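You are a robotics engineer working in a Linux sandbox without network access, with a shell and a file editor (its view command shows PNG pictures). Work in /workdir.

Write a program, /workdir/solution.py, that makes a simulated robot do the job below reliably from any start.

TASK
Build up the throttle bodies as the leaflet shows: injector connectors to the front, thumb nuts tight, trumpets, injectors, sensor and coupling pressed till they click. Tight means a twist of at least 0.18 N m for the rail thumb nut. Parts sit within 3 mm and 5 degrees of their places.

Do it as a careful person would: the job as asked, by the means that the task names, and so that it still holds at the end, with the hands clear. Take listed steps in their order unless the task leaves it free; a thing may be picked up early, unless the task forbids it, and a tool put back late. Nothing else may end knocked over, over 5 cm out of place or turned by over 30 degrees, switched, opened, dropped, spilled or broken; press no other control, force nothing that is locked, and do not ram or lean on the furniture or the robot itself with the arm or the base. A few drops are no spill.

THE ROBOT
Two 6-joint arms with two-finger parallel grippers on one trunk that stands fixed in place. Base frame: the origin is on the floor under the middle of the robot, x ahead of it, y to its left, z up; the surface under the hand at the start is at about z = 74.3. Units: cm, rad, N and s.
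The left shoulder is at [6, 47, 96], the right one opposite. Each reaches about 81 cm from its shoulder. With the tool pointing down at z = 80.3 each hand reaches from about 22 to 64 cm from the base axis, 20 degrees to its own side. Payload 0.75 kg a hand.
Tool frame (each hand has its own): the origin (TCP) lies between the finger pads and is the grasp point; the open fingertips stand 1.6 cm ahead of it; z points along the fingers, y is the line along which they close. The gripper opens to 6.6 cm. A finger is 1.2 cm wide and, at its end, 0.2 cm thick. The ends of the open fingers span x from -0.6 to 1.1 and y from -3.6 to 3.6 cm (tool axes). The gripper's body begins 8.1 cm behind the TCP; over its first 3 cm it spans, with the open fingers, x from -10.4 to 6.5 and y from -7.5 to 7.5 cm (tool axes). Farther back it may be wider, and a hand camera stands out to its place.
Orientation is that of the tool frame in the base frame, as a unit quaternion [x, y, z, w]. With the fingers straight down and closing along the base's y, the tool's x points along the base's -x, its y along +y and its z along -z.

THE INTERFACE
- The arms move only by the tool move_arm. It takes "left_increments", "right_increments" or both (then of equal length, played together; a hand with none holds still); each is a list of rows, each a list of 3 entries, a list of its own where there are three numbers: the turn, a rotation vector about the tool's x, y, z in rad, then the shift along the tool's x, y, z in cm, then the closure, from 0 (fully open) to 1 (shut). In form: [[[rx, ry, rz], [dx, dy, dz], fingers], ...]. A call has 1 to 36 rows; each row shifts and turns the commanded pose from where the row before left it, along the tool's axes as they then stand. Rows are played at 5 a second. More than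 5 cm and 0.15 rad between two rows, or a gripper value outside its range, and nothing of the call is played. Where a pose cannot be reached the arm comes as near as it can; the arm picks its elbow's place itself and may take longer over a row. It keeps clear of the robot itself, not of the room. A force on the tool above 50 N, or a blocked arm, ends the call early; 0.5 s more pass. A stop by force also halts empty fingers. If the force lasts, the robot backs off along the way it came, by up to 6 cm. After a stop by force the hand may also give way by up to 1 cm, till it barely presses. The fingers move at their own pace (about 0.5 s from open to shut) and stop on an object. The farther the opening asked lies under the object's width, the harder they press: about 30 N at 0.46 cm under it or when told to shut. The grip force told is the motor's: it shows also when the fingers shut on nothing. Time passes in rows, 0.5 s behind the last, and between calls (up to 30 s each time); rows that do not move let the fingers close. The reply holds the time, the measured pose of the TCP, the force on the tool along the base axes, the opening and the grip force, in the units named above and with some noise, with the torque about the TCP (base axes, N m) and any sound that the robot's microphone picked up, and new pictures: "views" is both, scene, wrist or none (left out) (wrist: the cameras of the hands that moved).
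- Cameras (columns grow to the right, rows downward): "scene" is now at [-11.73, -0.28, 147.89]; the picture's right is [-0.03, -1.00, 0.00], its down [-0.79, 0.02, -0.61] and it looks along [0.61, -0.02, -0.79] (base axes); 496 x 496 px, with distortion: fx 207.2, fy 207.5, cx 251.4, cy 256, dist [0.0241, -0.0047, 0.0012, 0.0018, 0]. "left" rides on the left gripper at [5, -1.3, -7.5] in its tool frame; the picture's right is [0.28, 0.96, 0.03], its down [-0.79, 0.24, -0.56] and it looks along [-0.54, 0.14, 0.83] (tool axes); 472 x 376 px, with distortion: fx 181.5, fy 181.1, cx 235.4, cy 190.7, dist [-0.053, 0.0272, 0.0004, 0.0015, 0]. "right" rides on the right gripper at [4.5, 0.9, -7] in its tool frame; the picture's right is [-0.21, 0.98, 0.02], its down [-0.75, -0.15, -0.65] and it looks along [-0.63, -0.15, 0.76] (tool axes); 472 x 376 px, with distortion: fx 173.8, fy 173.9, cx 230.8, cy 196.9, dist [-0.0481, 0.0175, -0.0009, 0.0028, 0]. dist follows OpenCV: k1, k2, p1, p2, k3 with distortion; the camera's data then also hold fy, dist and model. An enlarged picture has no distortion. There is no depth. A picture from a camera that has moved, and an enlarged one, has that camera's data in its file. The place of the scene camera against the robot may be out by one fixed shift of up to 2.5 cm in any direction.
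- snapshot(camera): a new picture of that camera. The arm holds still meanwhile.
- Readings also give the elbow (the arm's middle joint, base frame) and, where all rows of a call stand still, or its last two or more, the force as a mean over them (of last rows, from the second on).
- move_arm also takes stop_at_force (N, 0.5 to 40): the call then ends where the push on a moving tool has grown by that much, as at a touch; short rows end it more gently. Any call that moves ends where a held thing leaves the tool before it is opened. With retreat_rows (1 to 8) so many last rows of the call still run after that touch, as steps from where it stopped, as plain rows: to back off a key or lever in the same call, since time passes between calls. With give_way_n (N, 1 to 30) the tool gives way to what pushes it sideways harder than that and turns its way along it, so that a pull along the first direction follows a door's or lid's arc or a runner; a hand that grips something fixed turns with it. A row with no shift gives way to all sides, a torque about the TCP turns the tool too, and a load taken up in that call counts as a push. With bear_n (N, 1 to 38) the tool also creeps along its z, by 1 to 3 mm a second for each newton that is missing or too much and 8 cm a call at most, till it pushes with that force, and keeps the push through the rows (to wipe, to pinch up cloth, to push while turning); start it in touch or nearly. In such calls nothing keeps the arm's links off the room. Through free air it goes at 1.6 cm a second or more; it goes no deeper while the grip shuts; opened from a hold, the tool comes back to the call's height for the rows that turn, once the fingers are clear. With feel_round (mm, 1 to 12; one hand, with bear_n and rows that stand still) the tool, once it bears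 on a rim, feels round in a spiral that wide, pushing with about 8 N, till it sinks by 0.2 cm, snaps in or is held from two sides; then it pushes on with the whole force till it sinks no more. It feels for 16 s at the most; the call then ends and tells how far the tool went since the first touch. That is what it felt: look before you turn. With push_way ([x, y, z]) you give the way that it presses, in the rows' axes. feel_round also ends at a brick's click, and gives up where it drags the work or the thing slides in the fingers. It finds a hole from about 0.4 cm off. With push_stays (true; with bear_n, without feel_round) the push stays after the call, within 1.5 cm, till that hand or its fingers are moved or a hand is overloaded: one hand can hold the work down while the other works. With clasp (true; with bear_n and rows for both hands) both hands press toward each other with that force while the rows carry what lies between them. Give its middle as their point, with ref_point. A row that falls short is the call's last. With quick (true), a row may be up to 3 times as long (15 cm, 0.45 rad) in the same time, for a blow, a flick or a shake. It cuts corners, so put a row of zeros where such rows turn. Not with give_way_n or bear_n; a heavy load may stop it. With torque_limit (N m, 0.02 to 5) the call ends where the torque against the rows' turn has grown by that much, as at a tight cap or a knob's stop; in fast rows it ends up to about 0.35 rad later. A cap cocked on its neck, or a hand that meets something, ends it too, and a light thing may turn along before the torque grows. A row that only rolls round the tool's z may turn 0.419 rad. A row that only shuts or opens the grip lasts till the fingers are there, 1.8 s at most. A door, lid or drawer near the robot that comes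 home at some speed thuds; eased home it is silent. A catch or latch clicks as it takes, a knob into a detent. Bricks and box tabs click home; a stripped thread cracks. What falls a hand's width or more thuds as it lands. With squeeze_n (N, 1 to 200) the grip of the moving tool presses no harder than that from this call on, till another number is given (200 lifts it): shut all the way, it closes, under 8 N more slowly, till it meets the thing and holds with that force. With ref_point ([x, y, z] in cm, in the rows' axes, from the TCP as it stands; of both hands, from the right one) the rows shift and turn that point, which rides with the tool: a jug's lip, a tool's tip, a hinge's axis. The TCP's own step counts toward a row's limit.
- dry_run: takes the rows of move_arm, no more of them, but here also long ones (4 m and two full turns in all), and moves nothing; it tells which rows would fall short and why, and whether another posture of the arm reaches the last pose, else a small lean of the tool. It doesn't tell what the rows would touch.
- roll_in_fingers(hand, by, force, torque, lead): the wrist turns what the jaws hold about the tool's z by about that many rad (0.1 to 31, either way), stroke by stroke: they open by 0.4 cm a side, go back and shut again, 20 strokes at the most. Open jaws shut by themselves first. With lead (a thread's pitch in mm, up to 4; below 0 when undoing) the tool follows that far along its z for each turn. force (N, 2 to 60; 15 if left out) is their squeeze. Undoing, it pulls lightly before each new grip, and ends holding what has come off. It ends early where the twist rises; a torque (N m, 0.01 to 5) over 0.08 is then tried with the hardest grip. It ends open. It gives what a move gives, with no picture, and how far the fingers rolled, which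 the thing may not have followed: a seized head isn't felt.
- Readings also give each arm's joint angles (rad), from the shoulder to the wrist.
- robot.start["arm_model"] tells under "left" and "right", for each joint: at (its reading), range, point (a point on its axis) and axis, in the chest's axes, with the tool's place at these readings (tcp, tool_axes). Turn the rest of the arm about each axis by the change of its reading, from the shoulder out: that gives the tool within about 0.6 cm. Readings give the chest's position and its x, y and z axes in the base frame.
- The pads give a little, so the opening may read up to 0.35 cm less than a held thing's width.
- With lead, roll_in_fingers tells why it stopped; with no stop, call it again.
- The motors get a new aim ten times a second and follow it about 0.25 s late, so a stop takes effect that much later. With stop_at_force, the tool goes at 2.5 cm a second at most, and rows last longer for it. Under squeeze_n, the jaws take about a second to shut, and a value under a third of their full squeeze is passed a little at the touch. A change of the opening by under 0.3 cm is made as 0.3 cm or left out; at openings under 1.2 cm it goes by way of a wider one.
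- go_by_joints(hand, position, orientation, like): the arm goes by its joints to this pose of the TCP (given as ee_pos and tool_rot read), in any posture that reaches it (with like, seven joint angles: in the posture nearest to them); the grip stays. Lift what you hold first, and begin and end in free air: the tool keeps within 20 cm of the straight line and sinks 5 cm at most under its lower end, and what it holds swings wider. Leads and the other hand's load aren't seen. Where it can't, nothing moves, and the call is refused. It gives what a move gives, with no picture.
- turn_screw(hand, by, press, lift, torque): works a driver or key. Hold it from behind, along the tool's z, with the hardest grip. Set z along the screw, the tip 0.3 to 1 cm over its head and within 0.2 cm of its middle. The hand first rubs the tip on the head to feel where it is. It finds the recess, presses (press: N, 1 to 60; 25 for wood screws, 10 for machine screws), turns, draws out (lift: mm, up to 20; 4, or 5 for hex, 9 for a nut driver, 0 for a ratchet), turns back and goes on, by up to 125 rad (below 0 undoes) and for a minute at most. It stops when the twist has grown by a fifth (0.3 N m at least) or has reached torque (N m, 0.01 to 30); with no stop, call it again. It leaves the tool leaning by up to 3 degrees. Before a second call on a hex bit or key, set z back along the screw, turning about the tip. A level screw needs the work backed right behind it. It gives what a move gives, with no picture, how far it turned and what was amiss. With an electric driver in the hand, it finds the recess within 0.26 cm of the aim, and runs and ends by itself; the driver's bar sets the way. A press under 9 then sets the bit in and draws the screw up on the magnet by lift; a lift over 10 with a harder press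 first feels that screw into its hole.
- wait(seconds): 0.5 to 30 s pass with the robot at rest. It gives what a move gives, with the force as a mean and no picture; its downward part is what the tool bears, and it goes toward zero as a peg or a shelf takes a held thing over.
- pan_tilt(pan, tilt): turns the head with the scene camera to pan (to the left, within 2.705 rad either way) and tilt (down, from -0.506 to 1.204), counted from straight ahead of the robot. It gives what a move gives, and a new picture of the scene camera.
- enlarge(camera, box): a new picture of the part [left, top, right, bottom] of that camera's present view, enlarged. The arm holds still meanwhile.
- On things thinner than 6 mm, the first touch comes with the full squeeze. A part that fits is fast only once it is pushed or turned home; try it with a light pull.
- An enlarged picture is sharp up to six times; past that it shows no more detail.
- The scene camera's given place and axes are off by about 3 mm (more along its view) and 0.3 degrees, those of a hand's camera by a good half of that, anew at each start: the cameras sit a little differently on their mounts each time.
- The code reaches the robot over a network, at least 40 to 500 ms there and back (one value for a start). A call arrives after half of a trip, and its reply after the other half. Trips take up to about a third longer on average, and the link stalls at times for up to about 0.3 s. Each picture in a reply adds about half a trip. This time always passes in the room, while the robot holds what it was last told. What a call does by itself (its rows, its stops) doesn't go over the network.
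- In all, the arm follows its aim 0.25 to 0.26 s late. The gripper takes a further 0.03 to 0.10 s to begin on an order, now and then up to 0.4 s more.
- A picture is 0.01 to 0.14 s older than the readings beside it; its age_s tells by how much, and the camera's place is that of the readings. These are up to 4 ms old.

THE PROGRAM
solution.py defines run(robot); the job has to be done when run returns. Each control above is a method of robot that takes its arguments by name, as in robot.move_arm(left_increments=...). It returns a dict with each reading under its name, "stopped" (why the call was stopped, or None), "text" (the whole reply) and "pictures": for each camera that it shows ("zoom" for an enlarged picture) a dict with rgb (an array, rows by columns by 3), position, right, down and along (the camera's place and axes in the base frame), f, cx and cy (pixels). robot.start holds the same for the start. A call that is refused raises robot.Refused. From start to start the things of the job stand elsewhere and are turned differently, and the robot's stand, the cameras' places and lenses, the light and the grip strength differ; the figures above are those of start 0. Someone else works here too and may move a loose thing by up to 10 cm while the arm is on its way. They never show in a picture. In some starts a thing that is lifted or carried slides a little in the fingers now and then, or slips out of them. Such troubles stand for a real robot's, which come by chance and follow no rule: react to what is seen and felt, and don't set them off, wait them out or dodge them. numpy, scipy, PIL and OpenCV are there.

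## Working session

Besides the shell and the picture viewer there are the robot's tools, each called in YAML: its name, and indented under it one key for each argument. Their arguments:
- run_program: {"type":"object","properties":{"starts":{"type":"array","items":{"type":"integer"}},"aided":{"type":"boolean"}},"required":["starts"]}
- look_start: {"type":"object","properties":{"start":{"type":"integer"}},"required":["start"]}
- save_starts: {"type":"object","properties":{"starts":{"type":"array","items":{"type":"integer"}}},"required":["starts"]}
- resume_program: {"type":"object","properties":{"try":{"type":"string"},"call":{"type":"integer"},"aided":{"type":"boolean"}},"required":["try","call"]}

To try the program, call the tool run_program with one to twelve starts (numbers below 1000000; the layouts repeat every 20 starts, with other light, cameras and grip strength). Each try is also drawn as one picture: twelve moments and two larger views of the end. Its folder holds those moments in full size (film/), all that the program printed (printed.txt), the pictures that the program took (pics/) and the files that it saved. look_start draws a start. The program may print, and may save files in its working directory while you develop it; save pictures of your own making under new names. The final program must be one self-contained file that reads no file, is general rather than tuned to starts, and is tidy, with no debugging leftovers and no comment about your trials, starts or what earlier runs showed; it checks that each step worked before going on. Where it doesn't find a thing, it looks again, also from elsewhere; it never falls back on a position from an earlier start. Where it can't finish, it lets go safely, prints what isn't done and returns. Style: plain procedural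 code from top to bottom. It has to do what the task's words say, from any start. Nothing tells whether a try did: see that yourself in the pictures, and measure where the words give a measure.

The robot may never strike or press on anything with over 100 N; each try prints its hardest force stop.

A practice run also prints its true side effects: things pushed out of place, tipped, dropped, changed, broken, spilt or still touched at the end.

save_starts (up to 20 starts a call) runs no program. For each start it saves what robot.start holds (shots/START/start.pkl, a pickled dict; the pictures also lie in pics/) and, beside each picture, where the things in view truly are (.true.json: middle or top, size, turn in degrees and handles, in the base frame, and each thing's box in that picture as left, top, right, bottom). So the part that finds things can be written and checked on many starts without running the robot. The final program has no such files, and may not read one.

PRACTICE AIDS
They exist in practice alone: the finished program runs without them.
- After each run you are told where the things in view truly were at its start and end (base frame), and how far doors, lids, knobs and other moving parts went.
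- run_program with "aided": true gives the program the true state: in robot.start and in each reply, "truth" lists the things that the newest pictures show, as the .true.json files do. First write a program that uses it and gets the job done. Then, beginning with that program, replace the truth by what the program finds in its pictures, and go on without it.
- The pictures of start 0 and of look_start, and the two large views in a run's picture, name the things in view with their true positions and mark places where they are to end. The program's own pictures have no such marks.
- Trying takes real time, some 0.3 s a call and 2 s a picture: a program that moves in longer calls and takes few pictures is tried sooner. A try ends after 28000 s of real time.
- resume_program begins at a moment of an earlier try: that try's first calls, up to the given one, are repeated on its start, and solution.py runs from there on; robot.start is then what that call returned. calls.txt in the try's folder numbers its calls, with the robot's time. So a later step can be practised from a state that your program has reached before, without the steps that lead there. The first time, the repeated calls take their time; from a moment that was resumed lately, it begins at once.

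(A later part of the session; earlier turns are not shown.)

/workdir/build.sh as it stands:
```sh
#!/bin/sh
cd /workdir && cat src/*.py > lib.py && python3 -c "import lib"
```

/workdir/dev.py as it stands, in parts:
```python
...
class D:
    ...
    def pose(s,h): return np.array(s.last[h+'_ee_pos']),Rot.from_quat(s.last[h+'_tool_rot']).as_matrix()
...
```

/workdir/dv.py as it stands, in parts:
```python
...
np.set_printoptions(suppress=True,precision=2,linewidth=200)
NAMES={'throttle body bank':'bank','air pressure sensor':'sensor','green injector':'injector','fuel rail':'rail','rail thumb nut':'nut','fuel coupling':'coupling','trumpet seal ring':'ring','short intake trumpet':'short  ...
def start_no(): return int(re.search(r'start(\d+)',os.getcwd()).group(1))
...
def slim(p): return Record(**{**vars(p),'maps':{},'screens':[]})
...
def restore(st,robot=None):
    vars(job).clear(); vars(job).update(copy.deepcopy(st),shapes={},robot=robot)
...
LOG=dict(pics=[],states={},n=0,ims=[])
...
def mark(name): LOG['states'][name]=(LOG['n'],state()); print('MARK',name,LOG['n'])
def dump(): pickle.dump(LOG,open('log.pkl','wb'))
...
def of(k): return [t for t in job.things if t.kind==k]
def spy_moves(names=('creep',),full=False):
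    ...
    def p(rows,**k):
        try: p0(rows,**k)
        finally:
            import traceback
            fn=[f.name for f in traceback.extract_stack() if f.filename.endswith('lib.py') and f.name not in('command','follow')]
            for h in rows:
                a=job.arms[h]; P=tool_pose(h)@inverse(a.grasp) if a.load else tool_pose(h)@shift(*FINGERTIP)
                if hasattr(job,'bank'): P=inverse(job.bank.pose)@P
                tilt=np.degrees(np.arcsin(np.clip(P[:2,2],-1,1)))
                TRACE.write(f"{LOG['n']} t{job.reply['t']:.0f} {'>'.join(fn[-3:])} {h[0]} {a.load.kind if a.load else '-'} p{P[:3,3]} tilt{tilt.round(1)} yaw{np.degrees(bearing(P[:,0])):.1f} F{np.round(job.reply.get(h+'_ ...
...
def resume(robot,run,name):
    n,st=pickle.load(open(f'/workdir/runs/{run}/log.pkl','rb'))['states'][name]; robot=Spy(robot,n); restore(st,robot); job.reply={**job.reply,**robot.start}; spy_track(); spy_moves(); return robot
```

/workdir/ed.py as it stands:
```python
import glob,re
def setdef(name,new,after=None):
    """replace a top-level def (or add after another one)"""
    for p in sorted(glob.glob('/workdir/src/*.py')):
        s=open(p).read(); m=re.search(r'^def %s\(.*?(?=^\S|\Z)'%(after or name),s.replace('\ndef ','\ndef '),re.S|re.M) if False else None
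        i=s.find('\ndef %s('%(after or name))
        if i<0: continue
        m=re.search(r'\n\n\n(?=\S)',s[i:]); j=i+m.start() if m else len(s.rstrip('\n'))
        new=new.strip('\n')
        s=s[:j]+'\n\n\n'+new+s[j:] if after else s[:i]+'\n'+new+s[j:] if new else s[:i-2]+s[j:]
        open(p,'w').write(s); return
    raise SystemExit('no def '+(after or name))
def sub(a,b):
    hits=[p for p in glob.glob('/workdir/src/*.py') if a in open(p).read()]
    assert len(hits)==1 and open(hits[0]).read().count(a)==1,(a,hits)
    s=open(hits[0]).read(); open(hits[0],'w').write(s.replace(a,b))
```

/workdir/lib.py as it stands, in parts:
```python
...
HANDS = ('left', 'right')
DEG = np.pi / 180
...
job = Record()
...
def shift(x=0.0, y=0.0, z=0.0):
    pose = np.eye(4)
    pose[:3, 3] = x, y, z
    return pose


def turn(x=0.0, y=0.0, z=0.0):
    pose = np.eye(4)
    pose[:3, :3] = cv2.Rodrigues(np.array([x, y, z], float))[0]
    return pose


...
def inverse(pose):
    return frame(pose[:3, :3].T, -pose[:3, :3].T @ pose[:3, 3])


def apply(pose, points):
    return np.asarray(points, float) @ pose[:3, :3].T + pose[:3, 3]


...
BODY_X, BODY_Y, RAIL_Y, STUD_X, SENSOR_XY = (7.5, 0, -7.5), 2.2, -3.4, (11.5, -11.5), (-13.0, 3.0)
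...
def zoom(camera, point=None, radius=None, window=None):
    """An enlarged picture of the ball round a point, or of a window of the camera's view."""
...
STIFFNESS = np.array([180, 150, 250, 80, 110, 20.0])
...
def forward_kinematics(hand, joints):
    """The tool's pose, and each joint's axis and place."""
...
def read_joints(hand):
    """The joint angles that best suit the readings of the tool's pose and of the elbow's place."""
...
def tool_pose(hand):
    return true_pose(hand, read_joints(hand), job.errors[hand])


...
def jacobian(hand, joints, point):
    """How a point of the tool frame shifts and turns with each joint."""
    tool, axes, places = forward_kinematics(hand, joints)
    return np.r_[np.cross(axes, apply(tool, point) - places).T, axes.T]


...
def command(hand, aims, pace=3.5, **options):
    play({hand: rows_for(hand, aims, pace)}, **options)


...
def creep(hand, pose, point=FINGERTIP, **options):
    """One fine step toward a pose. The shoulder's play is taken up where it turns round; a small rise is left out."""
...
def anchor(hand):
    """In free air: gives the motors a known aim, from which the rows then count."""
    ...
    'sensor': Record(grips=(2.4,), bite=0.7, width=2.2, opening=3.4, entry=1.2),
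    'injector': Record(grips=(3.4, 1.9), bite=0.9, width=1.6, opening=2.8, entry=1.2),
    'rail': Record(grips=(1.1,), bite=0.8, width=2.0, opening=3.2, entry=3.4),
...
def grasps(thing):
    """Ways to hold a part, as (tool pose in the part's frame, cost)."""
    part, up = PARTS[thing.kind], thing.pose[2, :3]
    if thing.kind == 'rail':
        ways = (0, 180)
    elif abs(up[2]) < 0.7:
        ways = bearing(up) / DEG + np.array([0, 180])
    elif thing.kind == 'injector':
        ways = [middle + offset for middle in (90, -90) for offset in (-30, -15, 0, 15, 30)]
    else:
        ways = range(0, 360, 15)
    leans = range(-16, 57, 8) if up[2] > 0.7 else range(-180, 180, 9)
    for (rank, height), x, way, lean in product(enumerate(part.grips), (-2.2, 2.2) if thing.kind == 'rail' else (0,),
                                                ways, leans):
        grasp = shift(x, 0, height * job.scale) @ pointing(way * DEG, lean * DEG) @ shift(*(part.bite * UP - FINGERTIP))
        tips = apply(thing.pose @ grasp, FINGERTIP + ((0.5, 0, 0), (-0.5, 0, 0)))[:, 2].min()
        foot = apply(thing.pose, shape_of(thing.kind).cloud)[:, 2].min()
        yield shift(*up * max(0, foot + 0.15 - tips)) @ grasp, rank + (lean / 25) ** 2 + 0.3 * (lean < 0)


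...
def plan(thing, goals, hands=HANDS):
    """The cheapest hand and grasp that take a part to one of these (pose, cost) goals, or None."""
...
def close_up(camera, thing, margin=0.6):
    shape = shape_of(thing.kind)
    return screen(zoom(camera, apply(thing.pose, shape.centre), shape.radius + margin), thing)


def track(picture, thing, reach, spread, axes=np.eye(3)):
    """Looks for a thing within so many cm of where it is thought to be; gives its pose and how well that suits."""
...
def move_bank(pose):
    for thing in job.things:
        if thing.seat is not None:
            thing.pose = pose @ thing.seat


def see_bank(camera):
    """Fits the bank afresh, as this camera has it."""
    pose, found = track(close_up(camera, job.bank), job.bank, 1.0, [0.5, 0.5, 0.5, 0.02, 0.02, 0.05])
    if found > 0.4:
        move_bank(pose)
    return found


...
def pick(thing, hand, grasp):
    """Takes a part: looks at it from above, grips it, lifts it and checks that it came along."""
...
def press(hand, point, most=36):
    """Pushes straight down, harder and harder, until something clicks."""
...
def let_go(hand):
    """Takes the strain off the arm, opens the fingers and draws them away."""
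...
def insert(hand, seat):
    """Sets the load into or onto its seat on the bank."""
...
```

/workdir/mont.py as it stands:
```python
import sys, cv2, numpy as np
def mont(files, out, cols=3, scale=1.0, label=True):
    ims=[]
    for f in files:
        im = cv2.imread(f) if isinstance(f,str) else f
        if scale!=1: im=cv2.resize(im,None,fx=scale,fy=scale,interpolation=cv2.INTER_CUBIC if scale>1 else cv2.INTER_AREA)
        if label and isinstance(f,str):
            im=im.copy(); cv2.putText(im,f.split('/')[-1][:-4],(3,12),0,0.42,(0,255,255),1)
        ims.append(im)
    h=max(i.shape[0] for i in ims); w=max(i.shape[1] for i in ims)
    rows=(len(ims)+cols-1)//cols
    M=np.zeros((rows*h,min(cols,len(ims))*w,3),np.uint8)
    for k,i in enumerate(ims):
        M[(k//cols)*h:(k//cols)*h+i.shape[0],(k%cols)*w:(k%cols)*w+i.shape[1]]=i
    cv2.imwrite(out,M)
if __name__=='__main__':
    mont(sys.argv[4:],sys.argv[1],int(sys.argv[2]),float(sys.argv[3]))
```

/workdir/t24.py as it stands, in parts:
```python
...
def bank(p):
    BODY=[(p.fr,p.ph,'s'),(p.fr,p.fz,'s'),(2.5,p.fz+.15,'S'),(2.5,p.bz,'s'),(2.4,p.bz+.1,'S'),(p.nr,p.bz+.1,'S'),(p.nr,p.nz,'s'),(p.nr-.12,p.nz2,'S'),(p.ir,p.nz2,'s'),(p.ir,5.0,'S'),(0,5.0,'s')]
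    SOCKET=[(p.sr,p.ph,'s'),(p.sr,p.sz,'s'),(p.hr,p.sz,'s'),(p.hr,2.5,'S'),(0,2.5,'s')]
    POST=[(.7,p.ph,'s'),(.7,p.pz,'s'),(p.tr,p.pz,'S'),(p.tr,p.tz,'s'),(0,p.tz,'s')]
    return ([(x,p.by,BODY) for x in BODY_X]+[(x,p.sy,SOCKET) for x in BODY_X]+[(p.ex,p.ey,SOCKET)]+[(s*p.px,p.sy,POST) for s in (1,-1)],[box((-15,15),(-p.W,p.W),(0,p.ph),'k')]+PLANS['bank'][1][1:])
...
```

```bash
cd /workdir && python3 - <<'E'
from ed import *
sub("'injector': Record(grips=(3.4, 1.9), bite=0.9, width=1.6, opening=2.8, entry=1.2)","'injector': Record(grips=(4.9,), bite=0.5, width=0.9, opening=2.4, entry=1.2)")
sub("""    elif thing.kind == 'injector':
        ways = [middle + offset for middle in (90, -90) for offset in (-30, -15, 0, 15, 30)]
""","")
E
./build.sh
cat > exp.py <<'E'
from dv import *
def put(th,seat,spins,hands=HANDS,push=True):
    seat=shift(*np.array(seat)*job.scale)
    p=plan(th,[(job.bank.pose@seat@turn(z=a*DEG),0) for a in spins],hands); h=p.hand; arm=job.arms[h]; print(th.kind,h,round(p.cost,2),np.degrees(np.arccos(-p.grasp[2,2])).round())
    seat=inverse(job.bank.pose)@p.goal
    lib.pick(th,h,p.grasp); mark('held '+th.kind); c=job.clicks
    lib.insert(h,seat)
    if push and c==job.clicks: lib.press(h,inverse(arm.grasp)[:3,3])
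    lib.let_go(h); th.seat=seat; lib.see_bank(h); lib.track(close_up(h,th),th,.5,[.3,.3,.5,.05,.05,.1])
E
cat > solution.py <<'E'
import sys; sys.path.insert(0,'/workdir')
from exp import *
def run(robot):
    resume(robot,'019_start18','held sensor'); LOG['n']=156
    s=of('sensor')[0]; s.seat=shift(*SENSOR_XY,2.6); move_bank(shift(35.5,-.5,job.table)@turn(z=-91*DEG)); a=job.arms['left']; a.load=None; a.closure=.5; anchor('left')
    try:
        for th,x in zip(of('injector'),BODY_X): put(th,(x,RAIL_Y,2.6),[0])
        mark('injectors')
        put(of('rail')[0],(0,RAIL_Y,7),[0,180],push=False)
        mark('rail')
    except Trouble as e: print(e)
    finally: mark('end'); dump()
E
```

```text
(no output)
```

resume_program:
  try: "019_start18"
  call: 156

```text
start 18: the program ran to its end; ended at 563 s after 162 calls; force stops 0; side effects: tb rail is still touched; picture: runs/020_start18/film.png
truly, at the start (base frame, cm): trumpet seal ring middle [36.2, -4.8, 73.6]; trumpet seal ring middle [31.4, -38.0, 73.6]; trumpet seal ring middle [68.7, -22.9, 73.6]; fuel rail middle [32.9, 37.2, 74.8], turned -180.0 degrees; short intake trumpet middle [59.7, -36.3, 75.2], turned 104.0 degrees; green injector middle [54.9, 27.4, 76.5], turned -84.0 degrees; long intake trumpet middle [56.3, -51.1, 76.3], turned 95.0 degrees; green injector middle [55.4, 22.6, 76.5], turned -84.0 degrees; short intake trumpet middle [54.6, -28.5, 75.2], turned -63.0 degrees; green injector middle [55.9, 17.8, 76.5], turned -84.0 degrees; air pressure sensor middle [55.0, 32.2, 75.9], turned -84.0 degrees; fuel coupling middle [40.7, 29.9, 74.1], turned 44.0 degrees; rail thumb nut middle [34.6, 15.2, 74.0], turned 48.0 degrees; rail thumb nut middle [44.6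, 13.6, 74.0], turned 116.0 degrees; throttle body bank middle [52.6, -5.7, 78.4], turned -61.0 degrees
truly, at the end (base frame, cm): trumpet seal ring middle [36.2, -23.0, 73.6]; trumpet seal ring middle [31.4, -38.0, 73.6]; trumpet seal ring middle [68.7, -22.9, 73.6]; fuel rail middle [33.8, -0.4, 86.0], turned 90.0 degrees; short intake trumpet middle [59.7, -36.3, 75.2], turned 104.0 degrees; green injector middle [33.5, -8.7, 78.3], turned -95.0 degrees; long intake trumpet middle [56.3, -51.1, 76.3], turned 95.0 degrees; green injector middle [33.5, -1.1, 78.3], turned -90.0 degrees; short intake trumpet middle [54.6, -28.5, 75.2], turned -63.0 degrees; green injector middle [33.6, 6.4, 78.3], turned -88.0 degrees; air pressure sensor middle [40.6, 12.0, 77.7], turned 106.0 degrees; fuel coupling middle [40.7, 29.9, 74.1], turned 44.0 degrees; rail thumb nut middle [31.7, 26.4, 74.0], turned 61.0 degrees; rail thumb nut middle [49.6, 39.4, 74.0], turned 151.0 degrees; throttle body bank middle [37.5, -1.2, 78.4], turned -90.0 degrees
injector left 1.09 16.0
   see 159 left injector [ 0.08 -0.05  0.07  0.26  0.22 -0.14] 0.77
   see 168 left injector [-0.01  0.06  0.12  1.27  0.12  0.43] 0.73
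MARK held injector 168
   see 170 left injector [-0.06  0.05  0.06 -0.72 -0.65  0.4 ] 0.73
   see 171 left bank [-0.   -0.02  0.21  0.17  0.26 -0.07] 0.64
   # 184 move_arm {'heard': 'snap'} 
   see 189 left bank [ 0.02  0.02  0.04  0.12 -0.1   0.04] 0.62
   see 190 left injector [ 0.07 -0.    0.11 -1.2  -0.04 -4.16] 0.81
injector left 0.54 0.0
   see 192 left injector [-0.    0.01  0.2   0.09  0.02 -0.86] 0.75
   see 200 left injector [ 0.07  0.03 -0.03 -0.73 -0.19  0.09] 0.73
MARK held injector 200
   see 202 left injector [ 0.05 -0.01  0.1  -0.17 -0.41  0.63] 0.77
   see 203 left bank [-0.05 -0.03  0.01 -0.58 -0.18 -0.12] 0.64
   # 216 move_arm {'heard': 'snap'} 
   see 221 left bank [ 0.   -0.    0.02  0.   -0.25 -0.09] 0.66
   see 222 left injector [ 0.09 -0.06  0.05  0.11  0.6   0.41] 0.83
injector left 0.95 8.0
   see 224 left injector [-0.02 -0.    0.13  0.03  0.29 -0.26] 0.74
   see 233 left injector [-0.09  0.05  0.07  0.11 -0.83  0.03] 0.74
MARK held injector 233
   see 235 left injector [ 0.01  0.05 -0.02  0.24 -0.08  0.28] 0.73
   see 236 left bank [ 0.05  0.11 -0.1   0.3   0.28  0.21] 0.69
   see 241 left injector [-0.03  0.03  0.09  0.36  0.26 -0.2 ] 0.76
   see 242 left bank [ 0.01  0.04  0.05  0.09 -0.13  0.07] 0.67
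   # 257 move_arm {'heard': 'snap'} 
   see 262 left bank [ 0.01  0.01 -0.01  0.05  0.05 -0.02] 0.67
   see 263 left injector [ 0.09 -0.13 -0.05 -0.35  0.5   2.17] 0.82
MARK injectors 263
rail left 0.55 0.0
   see 265 left rail [ 0.21 -0.05 -0.12  0.23  0.06  0.53] 0.9
   see 273 left rail [ 0.02  0.15  0.2   0.43 -0.11 -0.27] 0.89
MARK held rail 273
   see 275 left rail [ 0.   -0.03 -0.07  2.22 -0.25 -0.03] 0.78
   see 276 left bank [-0.1  -0.07  0.02  0.03  0.26 -0.37] 0.72
   see 289 left rail [ 0.01 -0.02 -0.06  1.82 -0.31 -0.11] 0.82
   see 290 left bank [0.06 0.01 0.01 0.17 0.03 0.19] 0.73
   see 296 left rail [-0.   -0.03 -0.02  0.79 -0.2  -0.11] 0.81
   see 297 left bank [ 0.02 -0.01 -0.02  0.13  0.01  0.19] 0.75
   see 311 left rail [ 0.02 -0.03 -0.03  0.67 -0.27  0.14] 0.82
   see 312 left bank [-0.01 -0.02  0.02 -0.1  -0.03 -0.11] 0.74
the rail does not go onto its seat
MARK end 318
```

```bash
cd /workdir && awk '($1>168&&$1<188) || ($1>233&&$1<241)|| ($1>270&&$1<311)' runs/020_start18/trace.txt | cut -c1-130 | sed 's/insert>//; s/>creep//; s/ t[0-9]* / /; s/ gap.* g[0-9.]*//'; rm -f tmp/a.png; cd runs/020_start18;  python3 ../../mont.py ../../tmp/a.png 3 1 v0159.jpg v0170.jpg v0190.jpg v0275.jpg v0276.jpg v0311.jpg
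```

```text
169 travel l injector p[ 7.58 -3.67  5.4 ] tilt[-0.3 -0.4] yaw-0.4 F[ 2 -4  3] 
172 settle l injector p[ 7.62 -3.55  4.54] tilt[-1.7 -0.6] yaw0.3 F[ 1 -4  3] 
173 settle l injector p[ 7.51 -3.38  4.25] tilt[-1.6 -0.7] yaw-0.2 F[ 1 -3  2] 
174 lower l injector p[ 7.53 -3.4   3.88] tilt[-1.7 -0.7] yaw-0.3 F[ 1 -4  3] 
175 lower l injector p[ 7.43 -3.37  3.7 ] tilt[-1.3 -0.9] yaw-0.3 F[-4  9  4] 
176 lower l injector p[ 7.39 -3.38  3.02] tilt[-1.  -0.6] yaw0.2 F[-3  8  2] 
177 lower l injector p[ 7.39 -3.41  2.87] tilt[-1.  -0.3] yaw-0.2 F[-4 11  4] 
178 lower l injector p[ 7.5  -3.36  2.69] tilt[-1.1 -0.5] yaw-0.1 F[-5 13  7] 
179 lower l injector p[ 7.67 -3.26  2.68] tilt[-1.4 -0.7] yaw-0.2 F[-4 12  8] 
180 press l injector p[ 7.9  -3.13  2.64] tilt[-2. -1.] yaw0.0 F[-2  7 11] 
181 press l injector p[ 7.97 -3.12  2.61] tilt[-2.2 -1.1] yaw0.0 F[ 2 -3 19] 
182 press l injector p[ 7.97 -3.13  2.6 ] tilt[-2.2 -1. ] yaw0.0 F[-3  8 21] 
183 press l injector p[ 7.96 -3.16  2.59] tilt[-2.2 -1. ] yaw0.0 F[-3  8 23] 
184 press l injector p[ 7.83 -3.21  2.47] tilt[-1.7 -0.9] yaw-0.0 F[-4 13 26] snap
185 press l injector p[ 7.78 -3.15  2.5 ] tilt[-1.6 -1. ] yaw0.1 F[-2  8 11] 
186 let_go>relax l injector p[ 7.77 -3.15  2.51] tilt[-1.5 -1. ] yaw0.1 F[ 2 -5  0] 
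187 let_go>set_fingers l - p[ 8.02 -2.99  6.85] tilt[16.2  9.2] yaw-150.6 F[ 3 -5  0] 
234 travel l injector p[-7.41 -3.4   5.89] tilt[-0.9 -0.4] yaw-0.3 F[ 1 -2  3] 
237 settle l injector p[-7.53 -3.47  4.28] tilt[-0.4 -0.5] yaw-0.2 F[ 2 -2  2] 
238 lower l injector p[-7.76 -3.59  3.7 ] tilt[ 0.2 -0.3] yaw0.4 F[-2  4  3] 
239 lower l injector p[-7.5  -3.56  3.66] tilt[-0.5  0.1] yaw-0.0 F[-3  4  9] 
240 creep l injector p[-7.33 -3.35  4.88] tilt[-1.2 -0.5] yaw-0.3 F[ 3 -4 -4] 
271 pick>set_fingers l - p[-38.4   -6.62  -0.17] tilt[0.4 1. ] yaw-89.5 F[-2  4 10] 
272 pick l rail p[-38.17  -4.81   1.77] tilt[0.3 1.1] yaw-89.2 F[ 2  0 -8] 
274 travel l rail p[-0.27 -3.57 12.01] tilt[-0.9 -0.8] yaw180.0 F[ 2 -3  3] 
277 settle l rail p[ 0.02 -3.74 10.81] tilt[0.2 0.2] yaw179.6 F[-1  2  2] 
278 settle l rail p[-0.07 -3.61 10.69] tilt[0.3 0.5] yaw179.8 F[-2  5  2] 
279 settle l rail p[-0.03 -3.34 10.74] tilt[-0.1  0.1] yaw-179.9 F[-2  4 -5] 
280 settle l rail p[-0.03 -3.34 10.74] tilt[0.1 0.2] yaw-179.9 F[-1  2 -5] 
281 settle l rail p[-0.02 -3.19 10.76] tilt[ 0.1 -0.2] yaw180.0 F[  6 -11  -2] 
282 settle l rail p[ 0.07 -3.34 10.76] tilt[ 0.  -0.3] yaw180.0 F[  6 -10  -2] 
283 settle l rail p[-0.18 -3.7  10.64] tilt[0.6 0.6] yaw-179.9 F[ 0  1 -5] 
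284 settle l rail p[ 0.06 -3.54 10.66] tilt[-0.   0.2] yaw-180.0 F[  8 -12  -3] 
285 lower l rail p[ 0.05 -3.41 10.42] tilt[ 0.  -0.3] yaw-180.0 F[0 0 4] 
286 lower l rail p[ 0.04 -3.43 10.3 ] tilt[ 0.1 -0.3] yaw-180.0 F[-3  5  6] 
287 lower l rail p[ 0.05 -3.43 10.3 ] tilt[-0.1  0.2] yaw180.0 F[-2  2  8] 
288 creep l rail p[-0.17 -3.45 11.4 ] tilt[-0.1  0.1] yaw179.9 F[ 3 -7 -4] 
291 settle l rail p[-0.02 -3.49 10.66] tilt[1.1 0.4] yaw180.0 F[-2  3  1] 
292 lower l rail p[-0.04 -3.46 10.37] tilt[1.1 0.5] yaw180.0 F[-3  4  1] 
293 lower l rail p[ 0.03 -3.38 10.38] tilt[0.7 0.7] yaw180.0 F[-2  4  3] 
294 lower l rail p[ 0.03 -3.4  10.31] tilt[0.9 0.9] yaw179.9 F[-1  0  5] 
295 creep l rail p[-0.24 -3.44 11.14] tilt[1.2 0.5] yaw179.9 F[ 2 -3 -5] 
298 settle l rail p[ 0.   -3.54 10.79] tilt[1.3 0.9] yaw179.8 F[-2  3  1] 
299 settle l rail p[-0.09 -3.39 10.78] tilt[1.3 1. ] yaw179.9 F[-3  4  2] 
300 settle l rail p[-0.04 -3.21 10.76] tilt[1.1 0.5] yaw180.0 F[1 1 1] 
301 settle l rail p[-0.16 -3.42 10.65] tilt[1.6 0.6] yaw180.0 F[-5  8  0] 
302 settle l rail p[-0.15 -3.48 10.67] tilt[1.6 0.7] yaw180.0 F[-1  0 -4] 
303 settle l rail p[-0.06 -3.53 10.69] tilt[1.4 0.9] yaw-179.9 F[ 1 -2 -4] 
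304 settle l rail p[ 0.21 -3.44 10.95] tilt[0.6 0.7] yaw179.9 F[ 3 -6 -5] 
305 settle l rail p[ 0.04 -3.55 10.93] tilt[1.1 1. ] yaw179.9 F[ 1 -3 -5] 
306 lower l rail p[-0.13 -3.57 10.46] tilt[1.7 1.2] yaw179.7 F[-4  5  0] 
307 lower l rail p[-0.06 -3.34 10.28] tilt[1.5 0.4] yaw179.7 F[-3  4  5] 
308 lower l rail p[ 0.07 -3.27 10.28] tilt[1.4 0.3] yaw179.9 F[0 0 8] 
309 lower l rail p[ 0.06 -3.31 10.3 ] tilt[1. 1.] yaw-179.9 F[-3  6  7] 
310 creep l rail p[-0.17 -3.54 11.4 ] tilt[1.1 1.2] yaw-180.0 F[ 6 -9 -4] 
```

View /workdir/tmp/a.png

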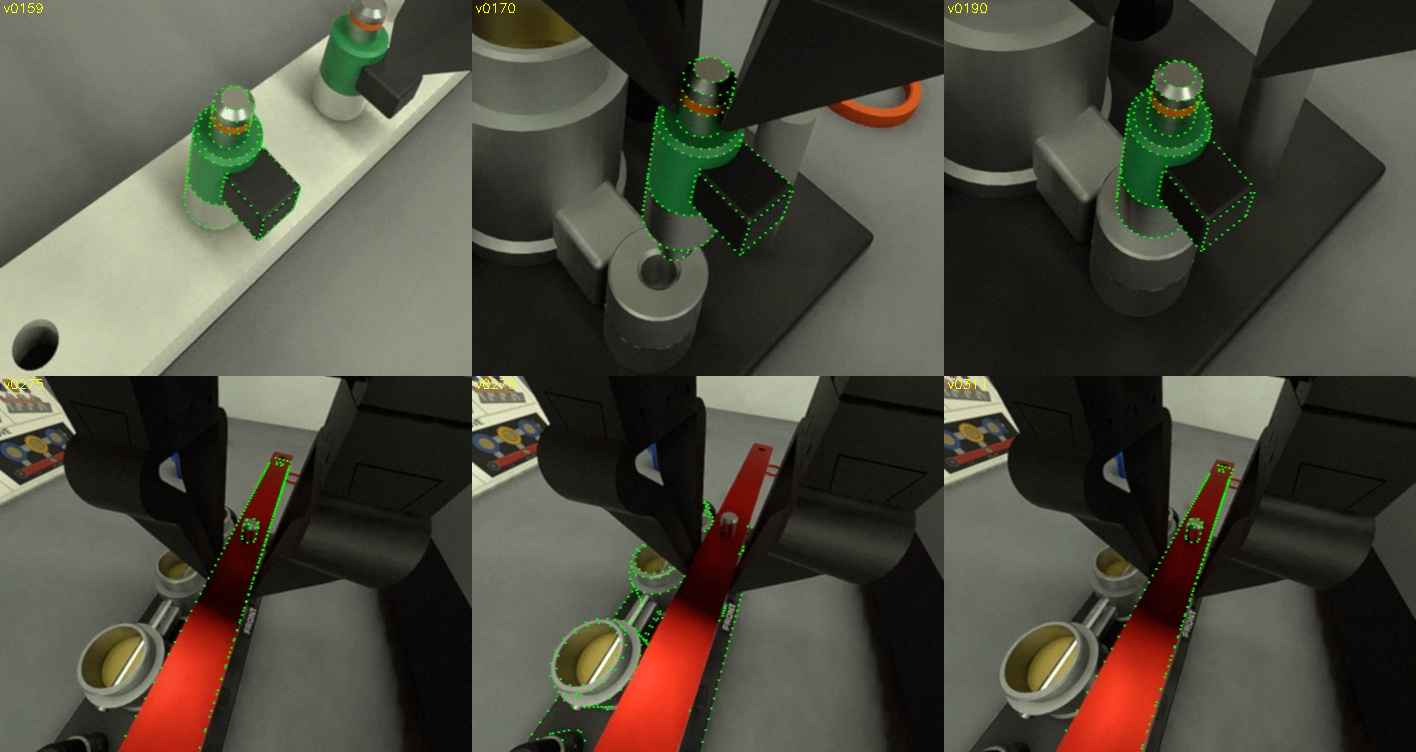

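```bash
cd /workdir && python3 - <<'E'
s=open('dv.py').read()
s=s.replace("""                tilt=np.degrees""","""                LOG.setdefault('q',[]).append((LOG['n'],h,fn[-3:],a.aim.copy(),read_joints(h),np.r_[job.reply.get(h+'_mean force',job.reply[h+'_contact_force']),job.reply[h+'_torque']]))
                tilt=np.degrees""")
open('dv.py','w').write(s)
E
cat > solution.py <<'E'
import sys; sys.path.insert(0,'/workdir')
from exp import *
def run(robot):
    resume(robot,'020_start18','end'); h='left'; arm=job.arms[h]
    try:
        LOG['x']=[slim(zoom('scene',apply(job.bank.pose,(x,0,5)),r)) for x,r in ((0,17),(-9,9),(9,9))]+[slim(zoom(h,window=[0,0,472,376]))]; mark('x')
        creep(h,shift(z=5)@tool_pose(h)); creep(h,shift(z=-1)@tool_pose(h))
        for i in range(14): command(h,[arm.aim+[0,.002,0,0,0,0]]*3)
        for i in range(10): command(h,[arm.aim+[0,0,0,0,.003,0]]*3)
        for i in range(10): command(h,[arm.aim+[.001,0,0,0,0,0]]*3)
    except Trouble as e: print(e)
    finally: mark('end'); dump()
E
head -c 1500 runs/020_start18/calls.txt | tail -c 300; grep '^238' runs/020_start18/calls.txt | cut -c1-400
```

```text
65 129.6 s move_arm
66 136.4 s move_arm
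67 136.7 s enlarge
68 139.0 s move_arm
69 140.4 s move_arm
70 142.2 s move_arm
71 143.8 s move_arm
72 145.2 s move_arm
73 147.2 s move_arm
74 147.6 s enlarge
75 151.3 s move_arm
76 151.6 s enlarge
77 153.6 s move_arm
78 155.0 s move_arm
79 156.4 s move_arm
80 238 447.0 s move_arm
```

resume_program:
  try: "020_start18"
  call: 318

```text
start 18: the program ran to its end; ended at 618 s after 40 calls; force stops 0; side effects: tb rail is still touched; picture: runs/021_start18/film.png
truly, at the start (base frame, cm): trumpet seal ring middle [36.2, -4.8, 73.6]; trumpet seal ring middle [31.4, -38.0, 73.6]; trumpet seal ring middle [68.7, -22.9, 73.6]; fuel rail middle [32.9, 37.2, 74.8], turned -180.0 degrees; short intake trumpet middle [59.7, -36.3, 75.2], turned 104.0 degrees; green injector middle [54.9, 27.4, 76.5], turned -84.0 degrees; long intake trumpet middle [56.3, -51.1, 76.3], turned 95.0 degrees; green injector middle [55.4, 22.6, 76.5], turned -84.0 degrees; short intake trumpet middle [54.6, -28.5, 75.2], turned -63.0 degrees; green injector middle [55.9, 17.8, 76.5], turned -84.0 degrees; air pressure sensor middle [55.0, 32.2, 75.9], turned -84.0 degrees; fuel coupling middle [40.7, 29.9, 74.1], turned 44.0 degrees; rail thumb nut middle [34.6, 15.2, 74.0], turned 48.0 degrees; rail thumb nut middle [44.6, 13.6, 74.0], turned 116.0 degrees; throttle body bank middle [52.6, -5.7, 78.4], turned -61.0 degrees
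truly, at the end (base frame, cm): trumpet seal ring middle [36.2, -23.0, 73.6]; trumpet seal ring middle [31.4, -38.0, 73.6]; trumpet seal ring middle [68.7, -22.9, 73.6]; fuel rail middle [33.6, 0.6, 88.1], turned 90.0 degrees; short intake trumpet middle [59.7, -36.3, 75.2], turned 104.0 degrees; green injector middle [33.5, -8.7, 78.3], turned -95.0 degrees; long intake trumpet middle [56.3, -51.1, 76.3], turned 95.0 degrees; green injector middle [33.5, -1.1, 78.3], turned -90.0 degrees; short intake trumpet middle [54.6, -28.5, 75.2], turned -63.0 degrees; green injector middle [33.6, 6.4, 78.3], turned -88.0 degrees; air pressure sensor middle [40.6, 12.0, 77.7], turned 106.0 degrees; fuel coupling middle [40.7, 29.9, 74.1], turned 44.0 degrees; rail thumb nut middle [31.7, 26.4, 74.0], turned 61.0 degrees; rail thumb nut middle [49.6, 39.4, 74.0], turned 151.0 degrees; throttle body bank middle [37.5, -1.2, 78.4], turned -90.0 degrees
MARK x 322
MARK end 358
```

```bash
cd /workdir && rm -f tmp/a.png; python3 -c "
from dv import *
L=pickle.load(open('runs/021_start18/log.pkl','rb')); restore(L['states']['x'][1]); Q=L['q']; np.set_printoptions(precision=1)
for n,h,fn,a,q,w in Q[1:]:
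    J=jacobian(h,q,np.zeros(3)); J[:3]/=100
    print(n,((a-Q[1][3])*1000).round().astype(int),(q-Q[1][4])*1000,(J.T@w)/STIFFNESS*1000)
cv2.imwrite('tmp/a.png',np.hstack([p.rgb[:,:,::-1] for p in L['x'][:3]]))
"
```

```text
324 [0 0 0 0 0 0] [0. 0. 0. 0. 0. 0.] [ 0.1  7.5  8.3  1.2 10.9  0.5]
325 [0 2 0 0 0 0] [0. 0. 0. 0. 0. 0.] [-2.1  0.8  2.9 -0.3  5.3  2.4]
326 [0 4 0 0 0 0] [0. 0. 0. 0. 0. 0.] [-0.1 -0.2  2.9  1.2  5.9  0. ]
327 [0 6 0 0 0 0] [-0.4  3.2  0.6  1.  -0.  -2.3] [-0.2 -0.6  2.5 -0.3  4.5 -2.7]
328 [0 8 0 0 0 0] [-0.5  3.2  0.9  2.4 -0.5 -1.3] [-1.1 -5.1 -3.2 -1.5 -2.1 -0.4]
329 [ 0 10  0  0  0  0] [-0.5  3.2  0.9  2.3 -1.6 -1.3] [ 0.6 -7.2 -4.6 -0.4 -3.1 -0.6]
330 [ 0 12  0  0  0  0] [-0.8 13.3  2.5  2.5  5.5 -3.1] [-0.6 13.1 15.6  0.6 20.6  1.4]
331 [ 0 14  0  0  0  0] [-0.8 13.3  2.5  2.3  5.1 -3. ] [ 0.1  2.9  4.6 -0.2  7.9  0.1]
332 [ 0 16  0  0  0  0] [-0.8 13.4  2.5  2.6  3.8 -3.1] [ 1.1 -1.9  0.8  1.3  3.8  0.4]
333 [ 0 18  0  0  0  0] [-0.8 13.3  3.9  3.6 -1.7 -1.9] [ 0.4 -6.4 -5.2 -0.1 -4.6 -0.9]
334 [ 0 20  0  0  0  0] [-0.7 13.4  4.   2.8 -3.9 -1.5] [ 1.3 -6.9 -5.2  0.7 -4.5  0.2]
335 [ 0 22  0  0  0  0] [ 1.1 25.9  1.7 -1.4  6.4  1.7] [ 1.1  6.1  8.8  0.7 12.2  0.1]
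336 [ 0 24  0  0  0  0] [ 1.1 25.9  1.7 -1.4  6.4  1.7] [ 0.2 15.3 16.9  0.7 22.2 -1.3]
337 [ 0 26  0  0  0  0] [ 1.1 25.9  3.1 -1.4  4.6  1.7] [ 0.1 12.  14.3  0.3 19.6 -0.5]
338 [ 0 28  0  0  0  0] [ 1.1 25.9  3.1 -1.7  3.1  1.8] [-0.4  2.3  4.1 -0.1  7.5  0.2]
339 [ 0 28  0  0  3  0] [ 1.1 25.9  3.1 -1.7  3.1  1.8] [ 0.2  2.7  5.7 -0.3  9.8 -1.9]
340 [ 0 28  0  0  6  0] [ 1.2 25.9  3.   1.   3.9  1. ] [-0.3  5.1  7.8 -0.1 10.5  0.7]
341 [ 0 28  0  0  9  0] [ 1.2 25.9  3.   1.   3.9  1. ] [-0.1  1.9  4.5 -0.1  7.4  0.9]
342 [ 0 28  0  0 12  0] [ 1.1 25.9  3.3 -0.4  5.7  1.3] [-0.8  1.6  3.1 -0.2  3.8 -0.6]
343 [ 0 28  0  0 15  0] [ 1.1 25.9  3.3 -0.6  6.9  1.4] [0.8 0.4 1.3 1.1 1.1 0.4]
344 [ 0 28  0  0 18  0] [-0.4 27.5  1.9  2.5 24.3 -1.4] [-0.2  8.3 10.3 -0.1 13.6  1.1]
345 [ 0 28  0  0 21  0] [-0.5 27.5  2.8  2.9 24.9 -1.6] [ 0.3 11.5 14.1  1.  18.7  1.7]
346 [ 0 28  0  0 24  0] [-0.5 27.5  2.8  2.9 24.9 -1.6] [-0.2  8.3 10.1 -0.  13.8 -1.9]
347 [ 0 28  0  0 27  0] [-0.3 30.4 -2.6  2.1 31.1 -1.1] [-0.4 -1.8 -0.3 -0.2  1.6 -0.2]
348 [ 0 28  0  0 30  0] [-0.2 30.6 -1.9  6.  32.  -2.3] [-0.1 -0.1  1.2 -0.2  2.1  1. ]
349 [ 1 28  0  0 30  0] [-0.2 30.6 -1.9  6.  32.  -2.3] [1.1 3.2 3.6 0.9 4.2 1.1]
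350 [ 2 28  0  0 30  0] [-0.2 30.5 -1.6  6.1 32.6 -2.3] [-0.2  7.6  8.9 -0.4 11.1 -0.8]
351 [ 3 28  0  0 30  0] [-0.1 30.6 -1.7  6.  33.9 -2.2] [-1.   8.8 11.1 -1.2 14.9 -2.4]
352 [ 4 28  0  0 30  0] [-0.1 30.6 -1.7  6.  33.9 -2.2] [ 0.2  7.9 10.1  0.1 13.6 -1.4]
353 [ 5 28  0  0 30  0] [ 0.3 30.6 -1.4  9.8 32.9 -3. ] [-2.3  5.   6.9 -2.1  9.6 -2.9]
354 [ 6 28  0  0 30  0] [ 0.3 30.6 -1.4  9.8 32.9 -3. ] [-1.1  5.6  6.9 -1.5  9.3 -2.5]
355 [ 7 28  0  0 30  0] [ 1.9 28.7  2.1  7.7 28.9 -0.7] [-0.8  1.9  2.5 -1.1  3.7 -1.1]
356 [ 8 28  0  0 30  0] [ 4.8 30.1 -0.4  2.8 32.3  3.8] [-1.4 -0.   0.2 -1.4  1.  -1.6]
357 [ 9 28  0  0 30  0] [ 5.7 30.1 -0.6  7.8 35.6 -1.3] [-0.7  1.9  4.7 -0.5  6.7 -1.3]
358 [10 28  0  0 30  0] [ 5.8 30.1 -0.7  7.5 36.5 -1.2] [-0.7  6.7  9.3 -0.6 13.5 -0. ]
```

View /workdir/tmp/a.png

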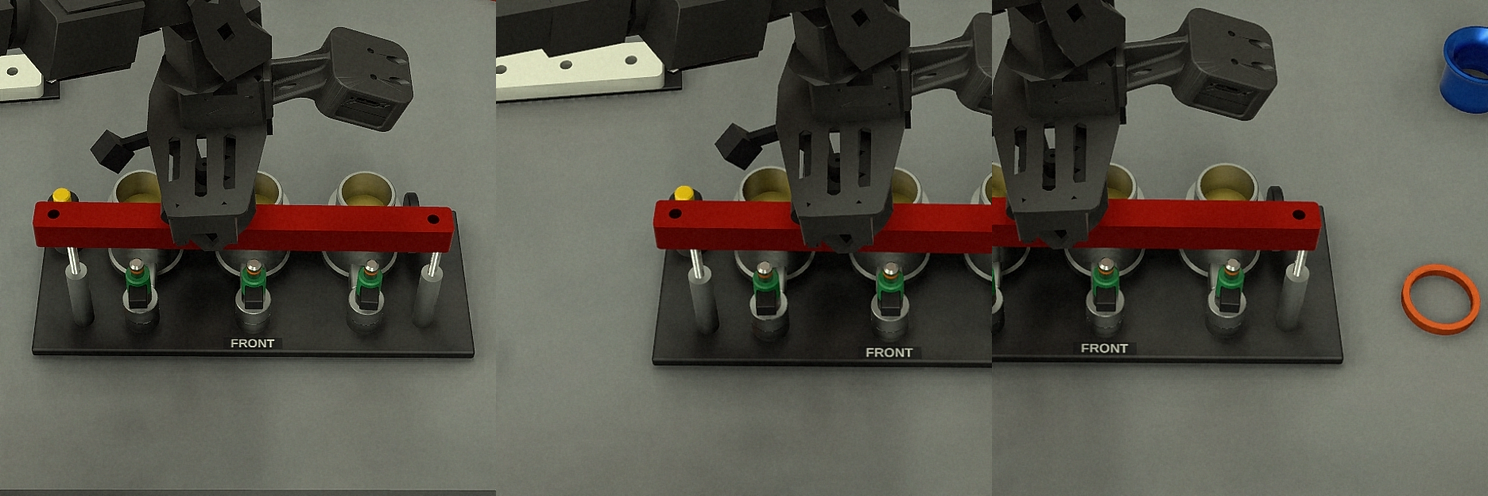

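```bash
cd /workdir && cat > solution.py <<'E'
import sys; sys.path.insert(0,'/workdir')
from exp import *
def run(robot):
    robot=resume(robot,'020_start18','end'); h='left'; arm=job.arms[h]
    def gj(aim):
        pose=forward_kinematics(h,aim)[0]
        job.reply=robot.go_by_joints(hand=h,position=pose[:3,3].tolist(),like=job.reply[h+'_joint angles'],orientation=Rotation.from_matrix(pose[:3,:3]).as_quat().tolist()); arm.aim=aim
        LOG['q'].append((LOG['n'],h,[job.reply['t']],aim.copy(),read_joints(h),np.r_[job.reply[h+'_contact_force'],job.reply[h+'_torque']]))
    try:
        creep(h,shift(z=6)@tool_pose(h)); creep(h,shift(z=-1)@tool_pose(h))
        for i in range(6): command(h,[arm.aim]*3)
        for i in range(12): gj(arm.aim+[0,.002,0,0,0,0])
        for i in range(7): gj(arm.aim+[0,0,0,0,.003,0])
        for i in range(7): gj(arm.aim+[.001,0,0,0,0,0])
        for i in range(10): command(h,[arm.aim+[0,.002,0,0,0,0]])
    except Trouble as e: print(e)
    finally: mark('end'); dump()
E
```

```text
(no output)
```

resume_program:
  try: "020_start18"
  call: 318

```text
start 18: the program ran to its end; ended at 613 s after 44 calls; force stops 0; side effects: tb rail is still touched; picture: runs/022_start18/film.png
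truly, at the start (base frame, cm): trumpet seal ring middle [36.2, -4.8, 73.6]; trumpet seal ring middle [31.4, -38.0, 73.6]; trumpet seal ring middle [68.7, -22.9, 73.6]; fuel rail middle [32.9, 37.2, 74.8], turned -180.0 degrees; short intake trumpet middle [59.7, -36.3, 75.2], turned 104.0 degrees; green injector middle [54.9, 27.4, 76.5], turned -84.0 degrees; long intake trumpet middle [56.3, -51.1, 76.3], turned 95.0 degrees; green injector middle [55.4, 22.6, 76.5], turned -84.0 degrees; short intake trumpet middle [54.6, -28.5, 75.2], turned -63.0 degrees; green injector middle [55.9, 17.8, 76.5], turned -84.0 degrees; air pressure sensor middle [55.0, 32.2, 75.9], turned -84.0 degrees; fuel coupling middle [40.7, 29.9, 74.1], turned 44.0 degrees; rail thumb nut middle [34.6, 15.2, 74.0], turned 48.0 degrees; rail thumb nut middle [44.6, 13.6, 74.0], turned 116.0 degrees; throttle body bank middle [52.6, -5.7, 78.4], turned -61.0 degrees
truly, at the end (base frame, cm): trumpet seal ring middle [36.2, -23.0, 73.6]; trumpet seal ring middle [31.4, -38.0, 73.6]; trumpet seal ring middle [68.7, -22.9, 73.6]; fuel rail middle [33.5, 0.6, 88.7], turned 90.0 degrees; short intake trumpet middle [59.7, -36.3, 75.2], turned 104.0 degrees; green injector middle [33.5, -8.7, 78.3], turned -95.0 degrees; long intake trumpet middle [56.3, -51.1, 76.3], turned 95.0 degrees; green injector middle [33.5, -1.1, 78.3], turned -90.0 degrees; short intake trumpet middle [54.6, -28.5, 75.2], turned -63.0 degrees; green injector middle [33.6, 6.4, 78.3], turned -88.0 degrees; fuel coupling middle [40.7, 29.9, 74.1], turned 44.0 degrees; rail thumb nut middle [31.7, 26.4, 74.0], turned 61.0 degrees; rail thumb nut middle [49.6, 39.4, 74.0], turned 151.0 degrees; throttle body bank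 middle [37.5, -1.2, 78.4], turned -90.0 degrees
MARK end 362
```

```bash
cd /workdir && python3 -c "
from dv import *
L=pickle.load(open('runs/022_start18/log.pkl','rb')); restore(L['states']['end'][1]); Q=L['q']; np.set_printoptions(precision=1)
for n,h,fn,a,q,w in Q[1:]:
    print(n,((a-Q[1][3])*1000).round().astype(int),(q-Q[1][4])*1000,w[:3].round(),fn[-1:] if fn and fn[-1]!='creep' else '')
"
```

```text
320 [0 0 0 0 0 0] [0. 0. 0. 0. 0. 0.] [-7. 11. -3.] 
321 [0 0 0 0 0 0] [0. 0. 0. 0. 0. 0.] [-7. 12. -3.] 
322 [0 0 0 0 0 0] [0. 0. 0. 0. 0. 0.] [-7. 12. -3.] 
323 [0 0 0 0 0 0] [0. 0. 0. 0. 0. 0.] [-7. 12. -3.] 
324 [0 0 0 0 0 0] [-0.   0.   0.  -0.2 -0.4  0. ] [-7. 12. -3.] 
325 [0 0 0 0 0 0] [-0.   0.   0.  -0.2 -0.4  0. ] [-7. 11. -3.] 
326 [0 0 0 0 0 0] [-0.   0.   0.  -0.2 -0.4  0. ] [-7. 12. -3.] 
327 [0 2 0 0 0 0] [-0.   0.   0.  -0.2 -0.4  0. ] [-0.  1. -1.] [577.3]
328 [0 4 0 0 0 0] [-0.   0.   0.  -0.2 -0.4  0. ] [ 1. -0.  0.] [578.3]
329 [0 6 0 0 0 0] [-0.   0.1  0.  -0.1 -2.2  0. ] [-1. -2.  1.] [579.3]
330 [0 8 0 0 0 0] [-1.4  1.6  3.3  7.3 -1.9 -0.9] [-6. 10. -2.] [580.4]
331 [ 0 10  0  0  0  0] [-1.4  1.6  3.3  7.3 -1.9 -0.9] [-4.  6. -1.] [581.4]
332 [ 0 12  0  0  0  0] [-1.4  1.6  3.6  7.3 -2.4 -0.9] [-2.  5. -0.] [582.4]
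333 [ 0 14  0  0  0  0] [-1.4  3.9  1.4  7.8 -0.5 -1. ] [-1.  3.  0.] [583.4]
334 [ 0 16  0  0  0  0] [-0.2  9.5  2.   2.9  3.4  0.4] [-6.  8. -3.] [584.4]
335 [ 0 18  0  0  0  0] [-0.2  9.5  2.9  2.8  2.3  0.4] [-3.  7. -1.] [585.4]
336 [ 0 20  0  0  0  0] [-0.2  9.5  3.2  2.5  2.1  0.5] [-3.  5. -1.] [586.5]
337 [ 0 22  0  0  0  0] [-0.2  9.5  4.6  2.1  0.5  0.6] [-3.  2.  0.] [587.4]
338 [ 0 24  0  0  0  0] [-2.1 13.5 -0.   7.7  1.5 -3. ] [-1.  2.  0.] [588.5]
339 [ 0 24  0  0  3  0] [-1.1 18.5  2.3  2.8  5.8 -0.6] [-7. 10. -3.] [589.5]
340 [ 0 24  0  0  6  0] [-1.1 18.6  2.3  3.1  5.6 -0.6] [-3.  6. -1.] [590.5]
341 [ 0 24  0  0  9  0] [-1.1 18.6  2.3  2.9  5.2 -0.6] [-0. -0. -0.] [591.5]
342 [ 0 24  0  0 12  0] [-1.1 18.7  2.7  5.6 10.2 -1.4] [-4.  6. -2.] [592.5]
343 [ 0 24  0  0 15  0] [-1.1 18.6  2.8  6.2 10.1 -1.5] [-4.  6. -2.] [593.5]
344 [ 0 24  0  0 18  0] [-1.1 18.6  2.8  6.   9.7 -1.5] [0. 0. 0.] [594.5]
345 [ 0 24  0  0 21  0] [-1.  18.6  3.6  3.8 22.   0.4] [-6. 11. -3.] [595.5]
346 [ 1 24  0  0 21  0] [-1.1 18.6  3.4  4.5 22.7  0.1] [-6. 10. -2.] [596.5]
347 [ 2 24  0  0 21  0] [-1.1 18.6  3.4  4.5 22.7  0.1] [-7. 10. -2.] [597.6]
348 [ 3 24  0  0 21  0] [-0.6 18.6  2.7  6.8 23.2 -4.4] [-8. 12. -3.] [598.6]
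349 [ 4 24  0  0 21  0] [-0.6 18.6  2.7  6.8 23.2 -4.4] [-8. 12. -3.] [599.6]
350 [ 5 24  0  0 21  0] [ 3.  20.6 -0.4  2.5 26.7 -0.9] [-4.  6. -1.] [600.6]
351 [ 6 24  0  0 21  0] [ 3.  20.6 -0.4  2.5 26.7 -0.9] [-4.  6. -2.] [601.6]
352 [ 7 24  0  0 21  0] [ 5.6 18.9  2.7  0.1 23.2 -0.4] [-6.  7. -2.] [602.6]
353 [ 7 26  0  0 21  0] [ 5.6 18.9  2.7  0.1 23.2 -0.4] [-4.  8. -1.] 
354 [ 7 28  0  0 21  0] [ 5.6 18.9  2.8  0.5 21.6 -0.4] [-1.  2.  0.] 
355 [ 7 30  0  0 21  0] [ 5.6 18.9  2.9  1.  19.5 -0.5] [-2.  1.  1.] 
356 [ 7 32  0  0 21  0] [ 5.5 18.9  2.3  0.5 16.2 -0.5] [ 0. -1.  2.] 
357 [ 7 34  0  0 21  0] [ 5.6 18.9  6.   0.3  8.6 -0.2] [ 1. -2.  2.] 
358 [ 7 36  0  0 21  0] [ 4.5 30.3  5.2  3.6 19.  -2.3] [-7. 10. -2.] 
359 [ 7 38  0  0 21  0] [ 4.5 30.3  5.5  3.6 18.6 -2.3] [-6. 10. -3.] 
360 [ 7 40  0  0 21  0] [ 2.5 31.9  6.1  9.2 17.5 -5.9] [-5.  8. -1.] 
361 [ 7 42  0  0 21  0] [ 2.5 31.9  6.8  9.2 16.6 -5.9] [-3.  5.  0.] 
362 [ 7 44  0  0 21  0] [ 6.1 35.8  1.5  0.7 20.8  0.3] [-2.  3.  1.] 
```

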